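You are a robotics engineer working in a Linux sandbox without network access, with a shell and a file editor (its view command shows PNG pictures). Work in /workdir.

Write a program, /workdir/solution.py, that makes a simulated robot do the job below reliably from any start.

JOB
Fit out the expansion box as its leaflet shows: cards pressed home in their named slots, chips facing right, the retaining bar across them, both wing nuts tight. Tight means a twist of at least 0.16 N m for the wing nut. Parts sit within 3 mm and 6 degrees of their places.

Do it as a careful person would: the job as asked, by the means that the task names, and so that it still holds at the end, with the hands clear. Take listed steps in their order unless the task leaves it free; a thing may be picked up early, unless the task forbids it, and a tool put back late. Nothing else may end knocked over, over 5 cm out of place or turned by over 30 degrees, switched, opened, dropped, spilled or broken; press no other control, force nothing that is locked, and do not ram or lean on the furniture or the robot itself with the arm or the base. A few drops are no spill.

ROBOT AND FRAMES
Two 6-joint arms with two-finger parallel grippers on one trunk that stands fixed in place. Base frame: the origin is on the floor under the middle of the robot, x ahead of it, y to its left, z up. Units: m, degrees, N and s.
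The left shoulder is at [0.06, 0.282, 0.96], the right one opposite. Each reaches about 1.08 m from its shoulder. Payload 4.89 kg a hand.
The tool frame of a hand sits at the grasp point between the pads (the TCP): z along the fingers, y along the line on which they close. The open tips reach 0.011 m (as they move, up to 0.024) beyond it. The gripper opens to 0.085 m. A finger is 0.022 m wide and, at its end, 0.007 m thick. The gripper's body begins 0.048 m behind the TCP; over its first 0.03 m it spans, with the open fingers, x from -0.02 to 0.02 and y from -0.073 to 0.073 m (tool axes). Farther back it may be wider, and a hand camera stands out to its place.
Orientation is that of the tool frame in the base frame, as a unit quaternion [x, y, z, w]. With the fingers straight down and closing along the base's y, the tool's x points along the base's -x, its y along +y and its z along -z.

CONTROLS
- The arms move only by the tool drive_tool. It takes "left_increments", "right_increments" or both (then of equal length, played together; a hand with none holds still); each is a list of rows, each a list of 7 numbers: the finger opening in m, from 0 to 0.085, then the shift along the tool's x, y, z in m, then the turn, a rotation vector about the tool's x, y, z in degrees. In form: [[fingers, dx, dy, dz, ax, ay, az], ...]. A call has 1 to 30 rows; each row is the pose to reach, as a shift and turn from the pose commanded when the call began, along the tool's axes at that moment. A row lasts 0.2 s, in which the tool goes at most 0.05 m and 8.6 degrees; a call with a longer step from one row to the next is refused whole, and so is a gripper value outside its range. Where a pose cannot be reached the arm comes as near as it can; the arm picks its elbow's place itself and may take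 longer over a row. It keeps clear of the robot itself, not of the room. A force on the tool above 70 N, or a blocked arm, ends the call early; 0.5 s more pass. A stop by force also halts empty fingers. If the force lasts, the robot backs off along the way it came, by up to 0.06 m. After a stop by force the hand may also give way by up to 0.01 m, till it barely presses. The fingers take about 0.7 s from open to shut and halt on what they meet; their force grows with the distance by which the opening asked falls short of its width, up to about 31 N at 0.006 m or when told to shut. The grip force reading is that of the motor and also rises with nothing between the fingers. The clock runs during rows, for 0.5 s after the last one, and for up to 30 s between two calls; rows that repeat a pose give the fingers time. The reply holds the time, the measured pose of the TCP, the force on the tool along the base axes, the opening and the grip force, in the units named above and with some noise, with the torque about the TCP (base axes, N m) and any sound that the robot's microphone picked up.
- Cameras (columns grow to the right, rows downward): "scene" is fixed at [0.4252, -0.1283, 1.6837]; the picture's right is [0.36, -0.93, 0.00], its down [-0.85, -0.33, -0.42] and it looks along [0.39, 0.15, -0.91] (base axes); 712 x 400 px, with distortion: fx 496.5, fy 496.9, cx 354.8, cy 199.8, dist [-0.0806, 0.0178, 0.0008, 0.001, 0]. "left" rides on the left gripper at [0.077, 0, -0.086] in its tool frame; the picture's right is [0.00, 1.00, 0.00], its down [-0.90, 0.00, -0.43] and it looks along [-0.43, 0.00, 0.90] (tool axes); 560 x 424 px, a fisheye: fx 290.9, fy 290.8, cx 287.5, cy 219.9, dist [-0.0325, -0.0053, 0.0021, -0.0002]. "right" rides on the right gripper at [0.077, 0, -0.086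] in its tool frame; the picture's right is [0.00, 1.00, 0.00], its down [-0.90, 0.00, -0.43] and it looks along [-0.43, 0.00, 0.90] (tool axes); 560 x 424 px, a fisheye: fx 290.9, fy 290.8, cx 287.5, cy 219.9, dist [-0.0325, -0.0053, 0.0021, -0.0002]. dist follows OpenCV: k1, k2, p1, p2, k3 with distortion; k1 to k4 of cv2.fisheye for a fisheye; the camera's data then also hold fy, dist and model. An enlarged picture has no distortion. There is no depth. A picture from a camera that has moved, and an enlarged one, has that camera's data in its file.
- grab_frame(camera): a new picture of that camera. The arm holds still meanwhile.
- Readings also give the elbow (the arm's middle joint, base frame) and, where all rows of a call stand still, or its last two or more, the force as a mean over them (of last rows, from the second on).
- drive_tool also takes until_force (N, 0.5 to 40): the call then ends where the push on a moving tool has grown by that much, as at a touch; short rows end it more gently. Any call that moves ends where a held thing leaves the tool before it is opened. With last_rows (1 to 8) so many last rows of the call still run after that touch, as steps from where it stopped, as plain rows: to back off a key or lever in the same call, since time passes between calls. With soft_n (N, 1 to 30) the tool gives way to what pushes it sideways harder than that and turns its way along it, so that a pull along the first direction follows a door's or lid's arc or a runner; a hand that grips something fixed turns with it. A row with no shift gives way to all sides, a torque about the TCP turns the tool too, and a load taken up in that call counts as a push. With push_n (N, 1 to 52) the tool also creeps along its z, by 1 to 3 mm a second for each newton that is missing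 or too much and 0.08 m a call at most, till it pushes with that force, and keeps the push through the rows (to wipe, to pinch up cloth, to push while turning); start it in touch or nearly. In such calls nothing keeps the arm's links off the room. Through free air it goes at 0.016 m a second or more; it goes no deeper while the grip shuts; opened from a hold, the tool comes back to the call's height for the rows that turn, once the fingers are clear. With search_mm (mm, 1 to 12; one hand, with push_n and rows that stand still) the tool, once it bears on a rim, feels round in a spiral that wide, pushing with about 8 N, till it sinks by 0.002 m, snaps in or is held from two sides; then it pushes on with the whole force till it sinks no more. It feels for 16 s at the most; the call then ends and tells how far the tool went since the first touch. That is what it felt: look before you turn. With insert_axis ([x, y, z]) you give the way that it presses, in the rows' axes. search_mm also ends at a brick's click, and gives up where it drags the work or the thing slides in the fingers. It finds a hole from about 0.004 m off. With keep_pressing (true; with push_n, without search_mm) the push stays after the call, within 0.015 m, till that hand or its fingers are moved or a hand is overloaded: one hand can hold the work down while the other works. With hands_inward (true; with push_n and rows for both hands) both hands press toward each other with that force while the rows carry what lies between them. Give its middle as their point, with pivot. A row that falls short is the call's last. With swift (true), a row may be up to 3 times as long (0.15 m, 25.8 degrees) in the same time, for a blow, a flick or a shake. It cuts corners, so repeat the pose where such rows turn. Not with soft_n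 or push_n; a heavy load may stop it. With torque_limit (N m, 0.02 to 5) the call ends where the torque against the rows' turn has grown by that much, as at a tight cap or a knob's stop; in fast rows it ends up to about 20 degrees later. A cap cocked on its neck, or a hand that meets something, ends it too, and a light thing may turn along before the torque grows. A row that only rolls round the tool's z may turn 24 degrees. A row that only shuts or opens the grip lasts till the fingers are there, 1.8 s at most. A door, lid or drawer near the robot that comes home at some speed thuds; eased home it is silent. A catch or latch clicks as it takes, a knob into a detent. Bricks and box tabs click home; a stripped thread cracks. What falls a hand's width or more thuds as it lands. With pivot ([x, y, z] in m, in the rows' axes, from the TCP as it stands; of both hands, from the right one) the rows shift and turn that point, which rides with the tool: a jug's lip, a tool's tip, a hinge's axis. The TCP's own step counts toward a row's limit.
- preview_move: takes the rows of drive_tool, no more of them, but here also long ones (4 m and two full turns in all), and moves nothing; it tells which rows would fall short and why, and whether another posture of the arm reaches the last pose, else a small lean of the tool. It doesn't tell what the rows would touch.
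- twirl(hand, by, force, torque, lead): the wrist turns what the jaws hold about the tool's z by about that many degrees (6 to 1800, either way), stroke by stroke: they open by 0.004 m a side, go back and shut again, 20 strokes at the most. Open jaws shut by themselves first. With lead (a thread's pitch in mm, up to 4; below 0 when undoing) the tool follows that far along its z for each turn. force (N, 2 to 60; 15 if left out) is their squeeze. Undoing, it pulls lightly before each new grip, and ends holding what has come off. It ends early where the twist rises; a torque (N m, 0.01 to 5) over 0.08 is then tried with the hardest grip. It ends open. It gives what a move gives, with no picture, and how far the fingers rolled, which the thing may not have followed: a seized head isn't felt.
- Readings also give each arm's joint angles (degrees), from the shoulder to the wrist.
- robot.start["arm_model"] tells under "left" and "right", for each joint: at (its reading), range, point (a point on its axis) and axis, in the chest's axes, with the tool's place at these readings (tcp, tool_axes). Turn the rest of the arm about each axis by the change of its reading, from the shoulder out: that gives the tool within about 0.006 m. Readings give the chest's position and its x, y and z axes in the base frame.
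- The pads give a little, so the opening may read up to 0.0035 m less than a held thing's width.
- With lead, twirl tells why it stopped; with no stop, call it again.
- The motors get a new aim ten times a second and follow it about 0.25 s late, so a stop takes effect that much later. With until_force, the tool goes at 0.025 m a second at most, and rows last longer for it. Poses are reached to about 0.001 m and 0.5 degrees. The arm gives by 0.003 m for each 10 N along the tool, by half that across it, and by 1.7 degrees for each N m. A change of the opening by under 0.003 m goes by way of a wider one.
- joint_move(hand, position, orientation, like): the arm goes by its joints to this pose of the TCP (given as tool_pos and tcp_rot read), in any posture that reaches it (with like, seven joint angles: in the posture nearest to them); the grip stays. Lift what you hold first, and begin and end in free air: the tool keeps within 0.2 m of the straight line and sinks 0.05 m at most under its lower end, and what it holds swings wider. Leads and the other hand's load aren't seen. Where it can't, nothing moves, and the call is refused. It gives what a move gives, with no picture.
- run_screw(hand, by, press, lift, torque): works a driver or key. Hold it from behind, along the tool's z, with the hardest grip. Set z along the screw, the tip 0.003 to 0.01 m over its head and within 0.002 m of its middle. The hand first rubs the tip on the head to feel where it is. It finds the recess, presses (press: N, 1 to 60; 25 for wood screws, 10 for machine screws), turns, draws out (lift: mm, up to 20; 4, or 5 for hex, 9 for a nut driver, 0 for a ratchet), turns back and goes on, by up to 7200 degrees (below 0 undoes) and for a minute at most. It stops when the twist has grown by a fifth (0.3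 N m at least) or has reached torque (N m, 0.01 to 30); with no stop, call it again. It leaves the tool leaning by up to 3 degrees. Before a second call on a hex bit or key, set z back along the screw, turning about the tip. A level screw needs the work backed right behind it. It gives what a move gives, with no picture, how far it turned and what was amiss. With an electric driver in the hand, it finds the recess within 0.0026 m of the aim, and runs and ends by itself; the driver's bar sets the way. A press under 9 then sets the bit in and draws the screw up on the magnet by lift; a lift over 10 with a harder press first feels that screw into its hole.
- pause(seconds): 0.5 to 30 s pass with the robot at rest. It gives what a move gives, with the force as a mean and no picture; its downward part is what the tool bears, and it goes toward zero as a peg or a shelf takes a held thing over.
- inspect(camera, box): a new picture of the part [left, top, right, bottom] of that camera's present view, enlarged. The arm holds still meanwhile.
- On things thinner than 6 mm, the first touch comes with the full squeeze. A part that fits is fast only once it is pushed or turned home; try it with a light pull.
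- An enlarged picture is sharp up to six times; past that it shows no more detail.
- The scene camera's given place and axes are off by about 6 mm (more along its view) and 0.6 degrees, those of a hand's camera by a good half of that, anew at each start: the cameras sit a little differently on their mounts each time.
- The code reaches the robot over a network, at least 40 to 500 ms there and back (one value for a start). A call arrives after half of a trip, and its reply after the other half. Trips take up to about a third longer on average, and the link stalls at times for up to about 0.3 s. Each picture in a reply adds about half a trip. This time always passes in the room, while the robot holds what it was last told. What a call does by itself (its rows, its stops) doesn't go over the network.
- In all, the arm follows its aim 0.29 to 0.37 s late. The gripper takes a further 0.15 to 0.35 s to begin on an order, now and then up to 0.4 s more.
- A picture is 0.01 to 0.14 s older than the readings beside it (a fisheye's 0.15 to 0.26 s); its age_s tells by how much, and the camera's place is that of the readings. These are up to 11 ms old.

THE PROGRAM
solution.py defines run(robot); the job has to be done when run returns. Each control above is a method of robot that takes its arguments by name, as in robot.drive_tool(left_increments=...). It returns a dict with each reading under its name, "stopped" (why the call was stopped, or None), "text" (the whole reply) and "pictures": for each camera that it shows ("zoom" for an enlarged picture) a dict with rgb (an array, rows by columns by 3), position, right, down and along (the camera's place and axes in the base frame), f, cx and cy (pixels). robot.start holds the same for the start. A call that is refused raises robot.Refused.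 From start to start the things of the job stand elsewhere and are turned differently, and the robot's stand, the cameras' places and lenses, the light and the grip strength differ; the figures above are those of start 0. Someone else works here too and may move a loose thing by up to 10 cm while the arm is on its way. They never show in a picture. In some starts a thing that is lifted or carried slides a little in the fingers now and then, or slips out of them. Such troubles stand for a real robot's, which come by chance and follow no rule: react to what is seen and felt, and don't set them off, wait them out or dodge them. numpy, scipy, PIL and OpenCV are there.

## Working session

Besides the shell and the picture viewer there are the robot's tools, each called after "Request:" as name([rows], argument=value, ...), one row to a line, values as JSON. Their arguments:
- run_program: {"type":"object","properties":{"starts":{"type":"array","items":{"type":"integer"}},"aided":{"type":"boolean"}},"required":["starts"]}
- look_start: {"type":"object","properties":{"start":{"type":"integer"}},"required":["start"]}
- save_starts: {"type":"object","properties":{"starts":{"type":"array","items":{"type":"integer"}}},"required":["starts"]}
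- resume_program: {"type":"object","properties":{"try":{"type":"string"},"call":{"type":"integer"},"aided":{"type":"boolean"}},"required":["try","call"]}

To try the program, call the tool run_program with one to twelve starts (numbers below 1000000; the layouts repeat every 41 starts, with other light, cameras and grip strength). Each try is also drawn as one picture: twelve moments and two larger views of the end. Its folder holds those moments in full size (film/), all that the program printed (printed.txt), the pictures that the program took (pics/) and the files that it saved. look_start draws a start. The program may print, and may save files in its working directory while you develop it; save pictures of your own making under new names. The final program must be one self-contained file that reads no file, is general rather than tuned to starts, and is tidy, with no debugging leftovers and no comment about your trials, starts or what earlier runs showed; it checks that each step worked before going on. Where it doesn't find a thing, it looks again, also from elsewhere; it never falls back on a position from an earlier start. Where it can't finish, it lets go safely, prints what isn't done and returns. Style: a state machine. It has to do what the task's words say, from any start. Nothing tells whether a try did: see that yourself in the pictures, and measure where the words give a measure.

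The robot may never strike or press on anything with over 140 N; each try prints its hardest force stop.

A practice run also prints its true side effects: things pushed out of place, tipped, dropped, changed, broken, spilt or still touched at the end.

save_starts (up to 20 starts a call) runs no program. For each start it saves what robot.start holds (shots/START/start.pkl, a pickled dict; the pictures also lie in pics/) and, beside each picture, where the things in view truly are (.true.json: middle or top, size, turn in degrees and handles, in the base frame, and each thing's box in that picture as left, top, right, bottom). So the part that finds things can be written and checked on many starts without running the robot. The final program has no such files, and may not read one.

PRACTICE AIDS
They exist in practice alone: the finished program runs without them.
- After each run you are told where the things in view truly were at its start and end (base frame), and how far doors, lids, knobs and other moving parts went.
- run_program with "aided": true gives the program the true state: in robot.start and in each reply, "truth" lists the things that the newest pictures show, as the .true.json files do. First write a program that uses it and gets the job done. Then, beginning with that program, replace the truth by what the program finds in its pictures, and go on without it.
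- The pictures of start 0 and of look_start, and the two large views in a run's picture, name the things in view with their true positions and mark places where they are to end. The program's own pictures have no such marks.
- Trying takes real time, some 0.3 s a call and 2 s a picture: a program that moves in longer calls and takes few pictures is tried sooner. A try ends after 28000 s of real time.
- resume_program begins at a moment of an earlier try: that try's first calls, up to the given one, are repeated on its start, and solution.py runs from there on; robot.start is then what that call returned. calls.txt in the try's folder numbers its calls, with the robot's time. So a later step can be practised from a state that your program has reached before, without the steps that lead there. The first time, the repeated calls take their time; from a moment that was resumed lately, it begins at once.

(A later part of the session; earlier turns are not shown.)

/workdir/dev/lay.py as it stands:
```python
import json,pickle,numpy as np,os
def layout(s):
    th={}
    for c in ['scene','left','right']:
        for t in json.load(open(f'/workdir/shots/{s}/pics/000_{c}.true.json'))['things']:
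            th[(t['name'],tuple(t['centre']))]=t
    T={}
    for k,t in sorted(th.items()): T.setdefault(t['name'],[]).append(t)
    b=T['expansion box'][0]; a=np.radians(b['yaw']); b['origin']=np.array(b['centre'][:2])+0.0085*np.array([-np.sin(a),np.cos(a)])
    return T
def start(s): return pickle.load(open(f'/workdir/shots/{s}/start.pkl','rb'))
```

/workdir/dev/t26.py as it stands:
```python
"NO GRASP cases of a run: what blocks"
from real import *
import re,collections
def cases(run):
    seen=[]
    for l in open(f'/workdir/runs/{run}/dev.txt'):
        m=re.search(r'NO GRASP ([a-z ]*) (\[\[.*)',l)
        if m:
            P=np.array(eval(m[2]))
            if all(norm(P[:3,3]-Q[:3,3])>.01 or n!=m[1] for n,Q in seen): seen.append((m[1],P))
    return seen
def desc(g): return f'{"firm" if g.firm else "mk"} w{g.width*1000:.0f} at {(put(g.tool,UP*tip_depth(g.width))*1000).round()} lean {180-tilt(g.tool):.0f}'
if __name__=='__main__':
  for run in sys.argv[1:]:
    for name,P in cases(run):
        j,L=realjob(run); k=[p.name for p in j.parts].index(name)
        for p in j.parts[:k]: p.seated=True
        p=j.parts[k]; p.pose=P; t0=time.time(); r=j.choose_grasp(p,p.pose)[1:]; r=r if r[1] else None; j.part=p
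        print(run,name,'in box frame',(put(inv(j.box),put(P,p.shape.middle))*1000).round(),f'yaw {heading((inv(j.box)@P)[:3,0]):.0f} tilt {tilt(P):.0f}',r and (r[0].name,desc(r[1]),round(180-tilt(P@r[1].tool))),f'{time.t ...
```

```bash
cd /workdir/dev; cat src/h_looks.py; cat z_dev.py
```

```text
# -------------------------------------------------------------------------------------- looking

CALIBRATION_VIEWS = ((0.26, 0, 0), (0.25, 70, 0), (0.27, 45, 25), (0.27, -45, 25), (0.25, -70, 0), (0.2, 0, -12))
BOX_RIM = corners([block(0.115, (-0.08, 0.063), RIM * np.ones(2))])


class Lookout(Workplace):
    """Finds and measures things with the hands' cameras."""

    def blockers(self, but=None):
        """Whatever may hide something from a camera, apart from the hands. The box comes first."""
        loads = [(arm.tool @ arm.held, arm.load.shape.solids) for arm in self.arms if arm.load and arm.load is not but]
        return [*self.standing(but), *self.backdrop, *loads]

    def box_near(self, point):
        """The box's pose, if a look at a point shows it."""
        arm = self.use(self.nearest_arm(point))
        self.look_at(arm, point, 0.5, lean=10)
        return next((place for cost, place in hunt_box(arm.whole_view()) if cost < 0.48), None)

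    def leaflet_views(self, arm, away):
        """Three pictures side by side of what is behind the box, the middle one first."""
        point = self.box[:3, 3] + 0.12 * UP + 0.1 * direction(heading(self.box[:3, 3]))
        views = []
        for aside in (-0.06, 0, 0.06):
            self.look_at(arm, point, away, lean=30, aside=aside)
            views.append(arm.whole_view())
        return [views[1], views[0], views[2]]

    def fence_off(self, views):
        """Measures the leaflet and the wall, which is taken to begin at the table's back edge."""
        found = find_leaflet(views, self.box)
        if found is None:
            raise Trouble("the leaflet is not to be seen")
        leaflet, half, back, top = found
        board = (leaflet @ pose(turn=(-np.degrees(np.arctan2(back, top)), 0, 0)),
                 [block(half + 0.006, (-0.008, 0.03), (0, np.hypot(back, top) + 0.006))])
        self.wall = find_back_edge(views, leaflet, [board])
        if self.wall is None:
            self.wall = leaflet @ pose((0, back + 0.035, 0))
        self.backdrop = [board, (self.wall, [block(2, (0, 2), 1)])]

    def calibrate(self, arm):
        """Takes an arm into use; the first time, measures its camera's seat and colours on the box."""
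        self.use(arm)
        if not arm.calibrated:
            views = []
            for away, turn, lean in CALIBRATION_VIEWS:
                self.look_at(arm, put(self.box, UP * RIM), away, turn, lean)
                views.append(arm.view(put(self.box, BOX_RIM)))
            self.box = calibrate_camera(views, self.box, self.blockers()[1:])
            arm.balance, arm.calibrated = arm.balance * white_balance(views, self.box), True
        return arm

    def measure_box(self, arm):
        """Measures the box anew. Returns whether it still stands where it stood."""
        before = self.box
        for away in (None, 0.25, 0.4):
            if away:
                self.look_at(arm, put(self.box, UP * RIM), away)
            guesses = [place for _, place in hunt_box(arm.whole_view())[:1]] if away else [self.box]
            for guess in guesses:
                guess = level((*guess[:2, 3], self.table), heading(guess[:3, 0]))
                place, share = locate([arm.view(put(guess, BOX_RIM))], BOX, guess, (0.006, 0.006, 0.0003, 0, 0, 2),
                                      self.blockers()[1:])
                if share > BOX.trust:
                    self.box = place
                    return not away and norm((place - before)[:3, 3]) < 0.005
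        raise Trouble("the box is not to be seen")

    def measure(self, arm, part, guess, spread, more_views=()):
        """The part's pose, if the camera shows it near a guess."""
        model = part.model if tilt(guess) < 15 else part.shape.loose
        view = arm.view(put(guess, part.shape.points), max(0.01, *spread[:3]))
        for views, trust in [([*more_views, view], 0.85)] * len(more_views) + [([view], 1)]:
            place, share = locate(views, model, guess, spread, self.blockers(part))
            if share > trust * model.trust:
                return place

    def side_views(self, points):
        """The parked hand's view of points near the box, set right by the box in the same picture."""
        if norm((points.mean(0) - self.box[:3, 3])) > 0.25:
            return []
        view = self.arm.partner.view(np.vstack([put(self.box, BOX_RIM), points]))
        place, share = locate([view], BOX, self.box, (0.012, 0.012, 0.012, 0.4, 0.4, 0.4), self.blockers()[1:])
        view.tool = self.box @ inv(place) @ view.tool
        return [view] if share > BOX.trust else []

    def measure_held(self, arm, more_views=None):
        """Measures how the part sits in the fingers, and returns by how much that has changed.
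        A card shows its tilt only to the other hand's camera."""
        part, before = arm.load, arm.cargo()
        arm.come_to_rest()
        if more_views is None:
            more_views = self.side_views(put(arm.tool, before)) if part.shape is not NUT else []
        guess = arm.tool @ arm.held
        play = part.shape.play if tilt(guess) < 15 else (0.006, 0.006, 0.006, 6, 6, 6)
        for wider in (1, 2.5):
            seen = self.measure(arm, part, guess, np.multiply(play, wider), more_views)
            if seen is not None:
                arm.held = inv(arm.tool) @ seen
                return np.abs(arm.cargo() - before).max()
        arm.slipped = True
        raise Trouble(f"the {part.name} is not to be seen in the {arm.name} hand")

    def search_points(self, part):
        """Where to look for a part: where it went missing or its like were seen, then along the table."""
        near = [part.lost] + [p.origin[:3, 3] for p in self.parts[::-1] if p.shape is part.shape and p.origin is not None]
        along = self.wall[:3, 0] * (1 if part.shape is CARD else -1)
        points = [point for point in near if point is not None][:1]
        points += [self.box[:3, 3] + step * along for step in (0.27, 0, -0.27, 0.42, -0.42)]
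        return [np.r_[point[:2], self.table + 0.02] for point in points]

    def seen_in_box(self, arm, part, height):
        """The pose of a part, if it is in its place or within a height over it."""
        self.look_at(arm, put(self.box, part.seat[:3, 3]), 0.2)
        self.measure_box(arm)
        guess = shifted(self.box @ part.seat, UP * height / 2)
        if part.shape is NUT:
            return self.measure(arm, part, guess, (0.0015, 0.0015, height / 2, 6, 6, 90))
        if part.shape is BAR:
            return self.measure(arm, part, guess, (height / 4, height / 4, height, 200 * height, 300 * height, 1))
        views = [arm.view(put(guess, corners(CARD_SOLIDS)), 0.02), self.face_view(arm, guess, 0.1)]
        spread = (0.002, 0.001 + height / 6, 0.002 + height / 2, 250 * height, 1 + 60 * height, 1)
        return self.read_card(arm, part, guess, spread, views)

    def search(self, part):
        """Looks for a part from one place after another; any likely sight of it gets a closer look."""
        seat = put(self.box, part.seat[:3, 3])
        if part.lost is not None and norm((part.lost - seat)[:2]) < 0.03:
            place = self.seen_in_box(self.calibrate(self.nearest_arm(seat)), part, part.shape.entry + 0.004)
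            if place is not None:
                return place
        examined = []
        for point in self.search_points(part):
            arm = self.calibrate(self.nearest_arm(point))
            self.look_at(arm, point, 0.35)
            view = arm.view([point], 0.2)
            for sightings in (self.laid_out,) if part.lost is None else (self.fallen, self.laid_out):
                for examine, guess in sightings(view, part):
                    earlier = [spot for way, spot in examined if way == examine and norm(spot - guess[:3, 3]) < 0.02]
                    if self.is_free(part, guess) and len(earlier) < 1 + (part.lost is None):
                        examined.append((examine, guess[:3, 3]))
                        place = examine(self.calibrate(self.nearest_arm(guess[:3, 3])), part, guess)
                        if place is not None and self.is_free(part, place):
                            return place

    def is_free(self, part, place):
        """Whether a place is over the table and not that of another such part."""
        x, y, _ = put(inv(self.wall), place[:3, 3])
        return abs(x) < 0.62 and -0.5 < y < 0 and all(
            norm((other.pose - place)[:3, 3]) > 0.012 for other in self.parts
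            if other is not part and other.model is part.model and other.pose is not None)

    def laid_out(self, view, part):
        """Sightings of a part that stands as it is laid out: each a way to examine it and a guess of its pose."""
        screens = [(self.box, [block(0.115, (-0.08, 0.063), (0, STUD_TOP + 0.02))]), *self.backdrop]
        if part.shape is NUT:
            options, examine = hunt_specks(view, self.table, screens), self.examine_nut
        elif part.shape is BAR:
            options, examine = hunt_bar(view, part.model, self.table, screens), self.examine_bar
        else:
            options, examine = hunt_card(view, part.model, self.table, screens)[:2], self.examine_card
        return [(examine, guess) for cost, guess in options if cost < 0.55]

    def fallen(self, view, part):
        """Sightings of a part that may lie anyhow."""
        points = self.clue(view, part).blobs(part.shape.area)[:5]
        if part.lost is not None:
            points.sort(key=lambda point: norm((point - part.lost)[:2]))
        return [(self.examine_fallen, pose(point)) for point in points[:3]]

    def clue(self, view, part):
        things = [*self.standing(part), (self.box, TUB_SOLIDS), (self.box, [block(2, 2, (-0.1, 0))])]
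        lookalikes = [(self.box, BOX_SOLIDS), *self.backdrop] + [(self.box, TUB_SOLIDS)] * (part.colour == GREEN)
        if part.colour == STEEL:
            lookalikes = [(place, np.add(solids, block(0.003, 0.003, 0.002))) for place, solids in [*things[:-1], *self.backdrop]
                          if solids is not HOLDER_SOLIDS and solids is not REST_SOLIDS]
        return Clue(view, part.colour, things, lookalikes)

    def examine_fallen(self, arm, part, guess):
        shape, views = part.shape, []
        points, margin = guess[None, :3, 3], shape.radius + 0.025
        for stations in (((0, 0), (0, 0.09), (0, -0.09)), ((-30, 0.04), (20, -0.04))):
            for lean, aside in stations:
                self.look_at(arm, points.mean(0), 0.24, lean=lean, aside=aside)
                views.append(arm.view(points, margin))
            share, place = locate_loose([self.clue(view, part) for view in views], shape, points.mean(0),
                                        self.blockers(part), self.table)
            if share > shape.loose.trust:
                return place
            if share < (0.2 if shape is BAR else 0.35):
                break
            points, margin = put(place, corners(shape.solids)), 0.03

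    def face_view(self, arm, place, aside):
        """A view of an upright card from so far off its plane, on the arm's side of it if above 0."""
        toward = place[:3, 0] @ direction(heading(arm.shoulder - place[:3, 3]))
        self.look_at(arm, put(place, (np.copysign(1, toward) * aside - 0.06 * toward, 0, 0)), 0.2)
        return arm.view(put(place, corners(CARD_SOLIDS)), 0.02)

    def examine_card(self, arm, card, guess):
        view = self.face_view(arm, guess, 0.08)
        options = [place for _, place in hunt_card(view, card.model, self.table, self.backdrop)]
        guess = next((place for place in options if norm((place - guess)[:3, 3]) < 0.04), guess)
        return self.read_card(arm, card, guess, (0.005, 0.006, 0.002, 3, 3, 4), [view])

    def read_card(self, arm, card, guess, spread, views):
        """The pose of an upright card, chips toward +x, or None. Adds views until it is clear where the chips are."""
        blockers = self.blockers(card)
        for aside in (None, -0.08, 0.14, -0.14):
            if aside:
                views.append(self.face_view(arm, guess, aside))
            place, share = locate(views, card.model, guess, spread, blockers)
            if share < card.model.trust:
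                return None
            side = chip_side(views, place, blockers)
            if abs(side) > 0.5:
                return place @ level((0, 0, 0), 0 if side > 0 else 180)

    def examine_bar(self, arm, bar, guess):
        self.look_at(arm, guess[:3, 3], 0.25)
        views, blockers = [arm.view(put(guess, corners(BAR_SOLIDS)), 0.015)], self.blockers(bar)
        place, share = locate(views, bar.model, guess, (0.012, 0.006, 0.002, 1, 2, 3), blockers)
        if share > 0.88 * bar.model.trust and bar_ends(views, bar.model, place, blockers) > 0.52:
            return place

    def examine_nut(self, arm, nut, guess):
        """The pose of an upright nut, or None. A second view tells how high it stands."""
        self.look_at(arm, guess[:3, 3], 0.22)
        views = [arm.view([guess[:3, 3]], 0.035)]
        guess = hunt_nut(views[0], nut.model, guess[:3, 3])[0][1]
        place, share = locate(views, nut.model, guess, (0.002, 0.002, 0.0005, 0, 0, 6))
        if share > nut.model.trust:
            self.look_at(arm, place[:3, 3], 0.22, aside=0.07 * arm.side)
            views.append(arm.view([place[:3, 3]], 0.035))
            place, share = locate(views, nut.model, place, (0.003, 0.003, 0.008, 0, 0, 3), self.blockers(nut))
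        return place if share > nut.model.trust else None


# ================= dev: logging only
import pickle, traceback, time, sys, zlib
np.set_printoptions(precision=1, suppress=True, linewidth=200, floatmode='fixed')
CUR=[None]; LOG=[]; FITS=[]; TR={'now':[]}; CLOCK=[0,0]; JOB=[None]; VERBOSE=False; STOP=None; SKIP=()
DEV=open('dev.txt','w')
def say(*a): print(f'{CLOCK[0]:.0f}s c{CLOCK[1]}',*a,file=DEV,flush=True)
P=print
def print(*a,**k):
    if k: P(*a,**k)
    else: say(*a)
class Spy:
    def __init__(s,r): s.r=r; s.start=r.start; s.Refused=r.Refused; s.take(r.start)
    def take(s,rep):
        CLOCK[0]=rep.get('time_s',CLOCK[0])
        if rep.get('truth') is not None: TR['now']=rep['truth']
        if rep.get('stopped') and 'as much as was asked' not in rep['stopped'] and 'amount asked' not in rep['stopped']: say('stopped:',rep['stopped'])
        for l in rep['text'].splitlines():
            if 'short by' in l or 'out of reach' in l: say(l,rep['left_joint angles'],rep['right_joint angles'])
            if l.startswith('heard') and l.strip() not in('heard: snap','heard: pop'): say(l)
    def __getattr__(s,n):
        def f(**k):
            CLOCK[1]+=1; rep=getattr(s.r,n)(**k); s.take(rep); return rep
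        return f
def chain():
    return [f.name for f in traceback.extract_stack() if f.name not in('<module>','run','_vinit','chain','_locate','<listcomp>','<genexpr>')][-6:]
_vi=View.__init__
def _vinit(self,arm,picture):
    _vi(self,arm,picture); j=JOB[0]; self.n=len(LOG); self.truth=TR['now']
    LOG.append(dict(tag=chain(),part=j and j.part and j.part.name,hand=arm.name,pic=dict(picture),tool=arm.tool,width=arm.width,truth=TR['now'],clock=list(CLOCK),
        held=arm.held if arm.load else None,hands=self.hands,mount=arm.mount,balance=arm.balance,box=j and j.box,backdrop=j and j.backdrop))
View.__init__=_vinit
def who(model):
    if model is BOX: return 'expansion box',None
    for p in JOB[0].parts:
        if p.model is model: return ('wing nut' if p.shape is NUT else p.name),p.shape
    p=CUR[0]
    if p.shape.loose is model or model is BAR_ON_EDGE: return ('wing nut' if p.shape is NUT else p.name),p.shape
    return '?',None
def versus(name,shape,place,truth):
    ts=[t for t in truth if t['name']==name]
    if not ts: return ''
    c=put(place,{None:(0,-.0085,.06),CARD:(0,0,-.043),BAR:(0,0,-.004),NUT:(0,0,.0083)}[shape])
    t=min(ts,key=lambda t:norm(c-t['centre'])); dy=(heading(place[:3,0])-t['yaw']+90)%180-90
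    return f"err {(c-t['centre'])*1000} yaw {dy:.1f} tilt {np.degrees(np.arccos(np.clip(place[2,2],-1,1))):.1f}/{t['tilt']}", norm(c-t['centre'])>.002 or abs(dy)>(4 if shape is NUT else 1.6) and t['tilt']<10
_loc=locate
def _locate(views,model,guess,spread,blockers=()):
    place,share=_loc(views,model,guess,spread,blockers); name,shape=who(model); ch=chain()
    FITS.append(dict(views=[v.n for v in views],name=name,guess=guess,spread=spread,blockers=blockers,place=place,share=share,tag=ch,tools=[v.tool for v in views],mount=views[0].arm.mount))
    FITS[-1]['loose']=bool(shape and model is shape.loose)
    if 'calibrate_camera' in ch or 'rated' in ch: return place,share
    v=versus(name,shape,place,views[-1].truth); d=inv(guess)@place
    if VERBOSE or share<model.trust+.04*(len(views)==1) or v and v[1] and 'side_views' not in ch or norm(d[:3,3])>.004 and 'measure_held' in ch:
        say(f'fit{len(FITS)-1} v{views[-1].n}','/'.join(ch[-3:]),views[0].arm.name,name,f'share {share:.2f}','moved',d[:3,3]*1000,turn_of(d),v and v[0])
    return place,share
locate=_locate
_ll=locate_loose
def locate_loose(clues,shape,point,blockers,table):
    t0=time.time(); share,place=_ll(clues,shape,point,blockers,table); name=who(shape.loose)[0]; v=versus(name,shape,place,clues[-1].view.truth)
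    FITS.append(dict(FITS[-1],place=place,share=share,guess=pose(point)))
    say(f'LOOSE fit{len(FITS)-1} v{clues[0].view.n}-{clues[-1].view.n}',name,f'share {share:.2f} at',point*1000,v and v[0],f'{time.time()-t0:.0f}s')
    return share,place
def desc(g): return f'{"firm" if g.firm else "makeshift"} w{g.width*1000:.0f} at {put(g.tool,UP*tip_depth(g.width))*1000} lean {180-tilt(g.tool):.0f} cost {g.cost:.2f}'
NOTURN=False; DROP=None; NDROP=1
class DJob(Job):
    def run_nut_down(self):
        return self.next_part if NOTURN else Job.run_nut_down(self)
    def choose_shove(self,part):
        t0=time.time(); r=Job.choose_shove(self,part)
        if r is None: say('NO SHOVE'); self.tries+=7*GALLERY
        else: say('shove plan',r[0].name,'from',put(r[1],UP*.024)*1000,f'lean {180-tilt(r[1]):.0f} by',r[2]*1000,f'{time.time()-t0:.0f}s')
        return r
    def choose_grasp(self,part,place):
        CUR[0]=part; t0=time.time(); r=Job.choose_grasp(self,part,place)
        if place is not part.pose: return r
        if r[1] is None: say('NO GRASP',part.name,part.pose.round(5).tolist()); return r
        _,arm,g=r
        if not g.firm or part.misses or tilt(part.pose)>4 or tilt(g.tool)<155 or time.time()-t0>8: say('grasp',part.name,arm.name,desc(g),f'world lean {180-tilt(part.pose@g.tool):.0f} {time.time()-t0:.0f}s')
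        return r
    def choose_meeting(self,giver):
        t0=time.time(); place,g=Job.choose_meeting(self,giver); say('meeting',place[:3,3]*1000,f'tilt {tilt(place):.0f}',desc(g),f'gap {hand_gap(giver.hold(),g)*1000:.0f} {time.time()-t0:.0f}s'); return place,g
    def choose_spot(self,arm):
        t0=time.time(); P_=Job.choose_spot(self,arm); say('spot',P_[:3,3]*1000,f'tilt {tilt(P_):.0f} lean {180-tilt(P_@inv(arm.held)):.0f} {time.time()-t0:.0f}s'); return P_
    def take(self,arm,grasp,place):
        ok=Job.take(self,arm,grasp,place)
        if not ok or not grasp.firm: say('take',ok,f'width {arm.width*1000:.1f}/{grasp.width*1000:.1f}',arm.force)
        return ok
    def carry(self):
        arm,part=self.arm,self.part
        if DROP and DROP(part) and getattr(part,'dropped',0)<NDROP and (NDROP==1 or arm.grasp.firm):
            part.dropped=getattr(part,'dropped',0)+1; self.tries=0; rng=np.random.default_rng(int(abs(self.box[0,3]*1e6)+len(LOG)))
            seat=self.best_seat(arm,part,arm.hold(),self.obstacles())[1]; seat=self.box@part.seat if seat is None else seat
            goal=self.raised(arm,seat@inv(arm.held),arm.width,arm.cargo()); rows=[]
            old=arm.drive; arm.drive=lambda tools,**k: rows.extend(tools)
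            self.travel(arm,goal); del arm.drive
            k=int(rng.uniform(0,1)*len(rows)); arm.drive(rows[:k+1]); arm.opening=arm.width+.006; arm.drive([arm.aim]); part.go_missing(arm.tool@arm.held); arm.load=None
            raise Trouble('DROPPED on purpose')
        return Job.carry(self)
    def search(self,part):
        CUR[0]=part; place=Job.search(self,part)
        if place is None: say('NOT FOUND',part.name,[t for t in TR['now'] if t['name'] in part.name][:1]); self.tries+=4*GALLERY
        return place
    def give_up(self):
        if not GALLERY or self.part is None or any(a.load for a in self.arms): return Job.give_up(self)
        say('SKIPPED',self.part.name); self.part.done=True; self.part.lost=None; self.tries=0; self.part=next((p for p in self.parts if not p.done),None)
        return self.find_part if self.part else self.finish
GALLERY=False; CAP=2200
def run(robot):
    job=DJob(Spy(robot)); JOB[0]=job; state=job.find_box; t0=time.time(); n=0
    for p in job.parts:
        if p.name in SKIP: p.done=True
    job.part=next(p for p in job.parts if not p.done)
    try:
        while state:
            if VERBOSE or state.__name__ not in('find_part','pick','carry','press_card','lower_bar','check_seat','next_part','start_nut','try_thread','run_nut_down','recover','take_stock'): say(state.__name__,job.part and job.part.name,job.arm.name)
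            CUR[0]=job.part
            if STOP and STOP(job,state) or CLOCK[0]>CAP: break
            try: state=state()
            except Trouble as t: say('TROUBLE',state.__name__,t); n+=1; state=job.recover
    except Exception as e: traceback.print_exc(file=DEV); DEV.flush(); P('CRASH',repr(e))
    finally:
        P(n,'troubles; left:',[p.name for p in job.parts if not p.done],CLOCK,len(LOG),'views',f'{time.time()-t0:.0f}s real')
        pickle.dump((LOG,FITS),open('log.pkl','wb'))
```

```bash
cd /workdir/runs; ls | tail -30; grep -n "hand_over\|meeting\|stopped\|short\|reach" 038_start15/dev.txt | cut -c1-260 | head -20; grep -n "hand_over\|meeting\|stopped\|short\|reach" 037_start17/dev.txt | cut -c1-260 | head -12; cat ../dev/t29.py ../dev/off.py ../dev/t33.py ../dev/t28.py
```

```text
035_start16
035_start24
035_start27
035_start28
035_start31
035_start35
035_start37
035_start6
036_start0
036_start13
036_start17
036_start2
036_start7
036_start8
037_start13
037_start17
037_start2
037_start3
037_start4
037_start5
037_start7
037_start9
038_start12
038_start15
038_start17
038_start19
038_start2
038_start21
038_start3
038_start9
7:221s c126 hand_over memory card right
8:221s c126 meeting [ 483.3 -521.9  919.5] tilt 130 makeshift w4 at [  0.0   0.0 -55.0] lean 180 cost 0.20 gap 18 9s
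10:270s c142 hand_over memory card left
11:270s c142 meeting [ 471.8 -529.5  970.4] tilt 104 firm w12 at [ -0.0 -10.0 -25.3] lean 30 cost 0.10 gap 18 6s
12:275s c143 left hand out of reach, approached as far as the arm can: row 9 (row 9: the arm would meet the other arm; short by 0.024 m and 8.0 degrees) [65.0, 64.7, 0.0, 36.1, 137.5, 126.6, -105.2] [-100.3, 0.1, 0.0, 91.0, 69.3, 77.4, -151.8]
13:275s c143 TROUBLE hand_over the left arm: a move fell short
14:279s c146 hand_over memory card left
15:279s c146 meeting [ 471.8 -529.5  970.4] tilt 104 firm w12 at [ -0.0 -10.0 -25.3] lean 30 cost 0.10 gap 18 5s
16:283s c147 left hand out of reach, approached as far as the arm can: row 4 (row 4: the arm would meet the other arm; short by 0.013 m and 6.0 degrees) [64.9, 66.7, 0.0, 32.6, 137.4, 126.3, -106.5] [-100.3, 0.2, 0.0, 91.0, 69.3, 77.4, -151.8]
17:283s c147 TROUBLE hand_over the left arm: a move fell short
18:287s c150 hand_over memory card left
19:287s c150 meeting [ 471.8 -529.5  970.4] tilt 104 firm w12 at [ -0.0 -10.0 -25.3] lean 30 cost 0.10 gap 18 3s
20:291s c151 left hand out of reach, approached as far as the arm can: row 4 (row 4: the arm would meet the other arm; short by 0.014 m and 6.0 degrees) [64.9, 66.4, 0.0, 33.0, 137.1, 126.4, -106.3] [-100.3, 0.2, 0.0, 91.0, 69.3, 77.4, -151.8]
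21:291s c151 TROUBLE hand_over the left arm: a move fell short
22:295s c154 hand_over memory card left
23:295s c154 meeting [ 471.8 -529.5  970.4] tilt 104 firm w12 at [ -0.0 -10.0 -25.3] lean 30 cost 0.10 gap 18 1s
24:299s c155 left hand out of reach, approached as far as the arm can: row 4 (row 4: the arm would meet the other arm; short by 0.015 m and 6.0 degrees) [64.9, 66.6, 0.0, 32.8, 137.6, 126.6, -106.2] [-100.3, 0.2, 0.0, 91.0, 69.3, 77.4, -151.8]
25:299s c155 TROUBLE hand_over the left arm: a move fell short
26:303s c158 hand_over memory card left
27:303s c158 meeting [ 471.8 -529.5  970.4] tilt 104 firm w12 at [ -0.0 -10.0 -25.3] lean 30 cost 0.10 gap 18 4s
29:531s c300 hand_over sound card right
30:531s c300 meeting [ 511.0 -565.3  928.6] tilt 121 makeshift w4 at [  0.0   1.5 -48.0] lean 165 cost 0.19 gap 18 5s
32:565s c313 hand_over sound card left
33:565s c313 meeting [ 507.7 -412.9  964.4] tilt 95 firm w12 at [ -0.0  -8.5 -26.1] lean 25 cost 0.10 gap 17 10s
34:572s c314 left hand out of reach, approached as far as the arm can: row 10 (row 10: the arm would meet the other arm; short by 0.014 m and 6.0 degrees) [64.8, 67.1, 0.0, 31.9, 134.6, 130.2, -96.3] [-101.1, -1.2, 0.0, 92.7, 70.8, 75.8, -147.4]
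35:572s c314 TROUBLE hand_over the left arm: a move fell short
36:574s c316 hand_over sound card left
37:574s c316 meeting [ 507.7 -412.9  964.4] tilt 95 firm w12 at [ -0.0  -8.5 -26.1] lean 25 cost 0.10 gap 17 8s
38:578s c317 left hand out of reach, approached as far as the arm can: row 1 (row 1: the arm would meet the other arm; short by 0.018 m and 7.0 degrees) [64.8, 67.1, 0.0, 31.9, 134.7, 130.1, -96.4] [-101.1, -1.2, 0.0, 92.7, 70.8, 75.8, -147.4]
39:578s c317 TROUBLE hand_over the left arm: a move fell short
40:580s c319 hand_over sound card left
41:580s c319 meeting [ 507.7 -412.9  964.4] tilt 95 firm w12 at [ -0.0  -8.5 -26.1] lean 25 cost 0.10 gap 17 5s
from off import *
import lay
M=lay.start(0)['arm_model']
def fk(name,q):
    m=M[name]; T=np.eye(4); pts=[]
    for jn,a in zip([dict(point=p,axis=x,at=t) for p,x,t in zip(m['point'],m['axis'],m['at'])],q):
        p=np.array(jn['point']); ax=np.array(jn['axis']); pts.append(put(T,p)+(0,0,.96))
        T=T@pose(p,ax*(a-jn['at']))@pose(-p)
    t=pose(m['tcp']); t[:3,:3]=np.array(m['tool_axes']).T
    return pose((0,0,.96))@T@t,np.array(pts)
({k:(v if k!='joints' else v[:2]) for k,v in M['left'].items()})
t,p=fk('left',[64.8, 67.1, 0.0, 31.9, 134.6, 130.2, -96.3]); print(t,p)
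t2,p2=fk('right',[-101.1, -1.2, 0.0, 92.7, 70.8, 75.8, -147.4]); print(p2)
L=posture(1,t).links; print(L, norm((L-SHOULDER)[:,:2],axis=1))
"offline harness: load the sources, make Views out of logs"
import glob,os,pickle,types,time,sys
SRC=sorted(os.path.basename(p) for p in glob.glob('/workdir/dev/src/[a-p]_*.py'))
for n in SRC: exec(compile(open('/workdir/dev/src/'+n).read(),n,'exec'))
from PIL import Image, ImageDraw
from geo import stack
np.set_printoptions(precision=4,suppress=True,linewidth=170)
class FArm:
    def __init__(s,name): s.name=name
def load(run):
    return pickle.load(open((glob.glob(f'/workdir/runs/{run}/log.pkl')+glob.glob(f'/workdir/runs/{run}_*/log.pkl'))[0],'rb'))
def mk(e):
    a=FArm(e['hand']); a.tool=e['tool']; a.width=e['width']; a.mount=e['mount']; a.balance=e['balance']; a.partner=a; v=View(a,e['pic']); v.e=e; v.hands=e.get('hands',v.hands); return v
def tr(e,name): return [t for t in e['truth'] if t['name']==name]
def tbox(L,e=None):
    for x in ([e] if e else [])+L:
        t=tr(x,'expansion box')
        if t: return level((*t[0]['centre'][:2],.74),t[0]['yaw'])@pose((0,.0085,0))
def tpose(t,shape):
    c=np.array(t['centre'],float); return level(c+UP*{CARD:.043,BAR:.004,NUT:-.0083}[shape],t['yaw'])
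def draw(v,pts=(),scale=1,label='',col='magenta',im=None):
    if im is None:
        im=Image.fromarray(np.clip(v.image,0,255).astype(np.uint8)); im=im.resize((int(im.width*scale),int(im.height*scale)),Image.LANCZOS)
    d=ImageDraw.Draw(im)
    if len(pts):
        for u in (v.pixels(pts)+.5)*scale: d.rectangle([u[0]-.6,u[1]-.6,u[0]+.4,u[1]+.4],fill=col)
    d.text((3,3),label,fill='cyan'); return im
def sheet(ims,cols=3,name='a'):
    w=max(i.width for i in ims); h=max(i.height for i in ims); S=Image.new('RGB',(w*min(cols,len(ims)),h*((len(ims)+cols-1)//cols)))
    for k,i in enumerate(ims): S.paste(i,(k%cols*w,k//cols*h))
    S.save(f'/workdir/view/{name}.png')
def model_of(name,loose=False):
    if loose: return LOOSE_BAR if 'bar' in name else LOOSE_NUT if 'nut' in name else LOOSE_CARD
    return BOX if 'box' in name else BAR_MODEL if 'bar' in name else NUT_MODEL if 'nut' in name else card_model(COLOURS[name.split()[0]])
def fakejob(L,n):
    "a Job with the state of view n, roughly"
    import lay
    j=Job(types.SimpleNamespace(start=lay.start(0))); e=L[n]; j.box=e['box']; j.backdrop=e['backdrop']; return j
import sys; args=sys.argv[1:]; sys.argv=sys.argv[:1]
from t28 import *
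fam={'69+':(block(0.0008,(0.027,0.055),(-0.0425,-0.0425)),0.069,0.009,0),'69-':(block(0.0008,(-0.055,-0.038),(-0.0425,-0.0425)),0.069,0.009,0),
 '77':(block(0.0008,(0.018,0.027),(-0.0385,-0.0385)),0.077,0.008,0),'53n':(block(0.006, 0, (-0.016, 0)), 0.0534, 0.006, 0),'16n':(block(0.006, 0.027, (-0.008, -0.008)), 0.016, 0.006, 0.4)}
G={k:pinches(CARD,*f) for k,f in fam.items()}
body=shell(CARD_SOLIDS,.002)
def skewed(gs,a):
    out=[]
    for g in gs:
        for s in (a,-a):
            tip=tip_depth(g.width); t=g.tool@pose((0,0,tip),(s,0,0))@pose((0,0,-tip))
            for back in (0,.001,.002,.003):
                tt=backed(t,back)
                if distance(put(inv(tt),body),[*hand_solids(g.opening)],.001)>.0003: out.append(replace(g,tool=tt)); break
    return out
for k in ('69+','69-','77','16n','53n'): G[k+'s']=skewed(G[k],12)
print({k:len(v) for k,v in G.items()})
for a in args:
    run,n=a.split(':'); name,P=cases(run)[int(n)]
    j,L=realjob(run); k=[p.name for p in j.parts].index(name)
    for p in j.parts[:k]: p.seated=True
    p=j.parts[k]; p.pose=P; low=j.obstacles(but=p); around=np.vstack([low,put(P,shell(p.shape.solids))]); s=''
    for key,gs in G.items():
        C=collections.Counter()
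        for g in gs:
            t=P@g.tool
            if 180-tilt(t)>65: continue
            for arm in j.arms:
                r=why(j,arm,[t,backed(t,.02),shifted(t,UP*p.shape.lift)],g.opening,low)
                if r=='ok': st=backed(t,APPROACH); r=why(j,arm,[st,shifted(st,UP*.03)],g.opening,around)
                C[r]+=1
        s+=f' {key}:{C["ok"]}'
    Q=inv(j.box)@P
    print(a,(put(Q,CARD.middle)*1000).round(),'y axis',Q[:3,1].round(2),'z',Q[:3,2].round(2),s,flush=True)
"why NO GRASP"
from t26 import *
def why(j,arm,tools,opening,low):
    ps=[arm.posture(t) for t in tools]
    if min(p.slack for p in ps)<LEAST_SLACK: return 'reach'
    if max(abs(p.roll) for p in ps)>ROLL_RANGE: return 'roll'
    if any(p.folded for p in ps): return 'folded'
    if any(p.cramped for p in ps): return 'locked'
    for k,(t,p) in enumerate(zip(tools,ps)):
        if put(t,hand_points(opening))[:,2].min()+.002-j.table<.0005: return f'table{k}'
        if p.links[:,2].min()-LINK_RADIUS-.02-j.table<.0005: return 'linktable'
        if j.room(arm,t,opening)<.003: return f'room{k}'
        if clearance(t,p.links,opening,low)<.0005: return f'low{k}'
    return 'ok'
for run in sys.argv[1:]:
    for name,P in cases(run):
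        j,L=realjob(run); k=[p.name for p in j.parts].index(name)
        for p in j.parts[:k]: p.seated=True
        p=j.parts[k]; p.pose=P; low=j.obstacles(but=p); around=np.vstack([low,put(P,shell(p.shape.solids))]); C=collections.Counter()
        for g in p.shape.grasps+p.shape.makeshifts:
            t=P@g.tool
            if 180-tilt(t)>65: continue
            rs=[]
            for arm in j.arms:
                r=why(j,arm,[t,backed(t,.02),shifted(t,UP*p.shape.lift)],g.opening,low)
                if r=='ok': s=backed(t,APPROACH); r='start-'+why(j,arm,[s,shifted(s,UP*.03)],g.opening,around)
                rs.append(r)
            C[(round(g.width*1000),rs[1] if rs[1]!='reach' else rs[0])]+=1
        print(run,name,P[:3,3]); print('  ',sorted(C.items()))
```

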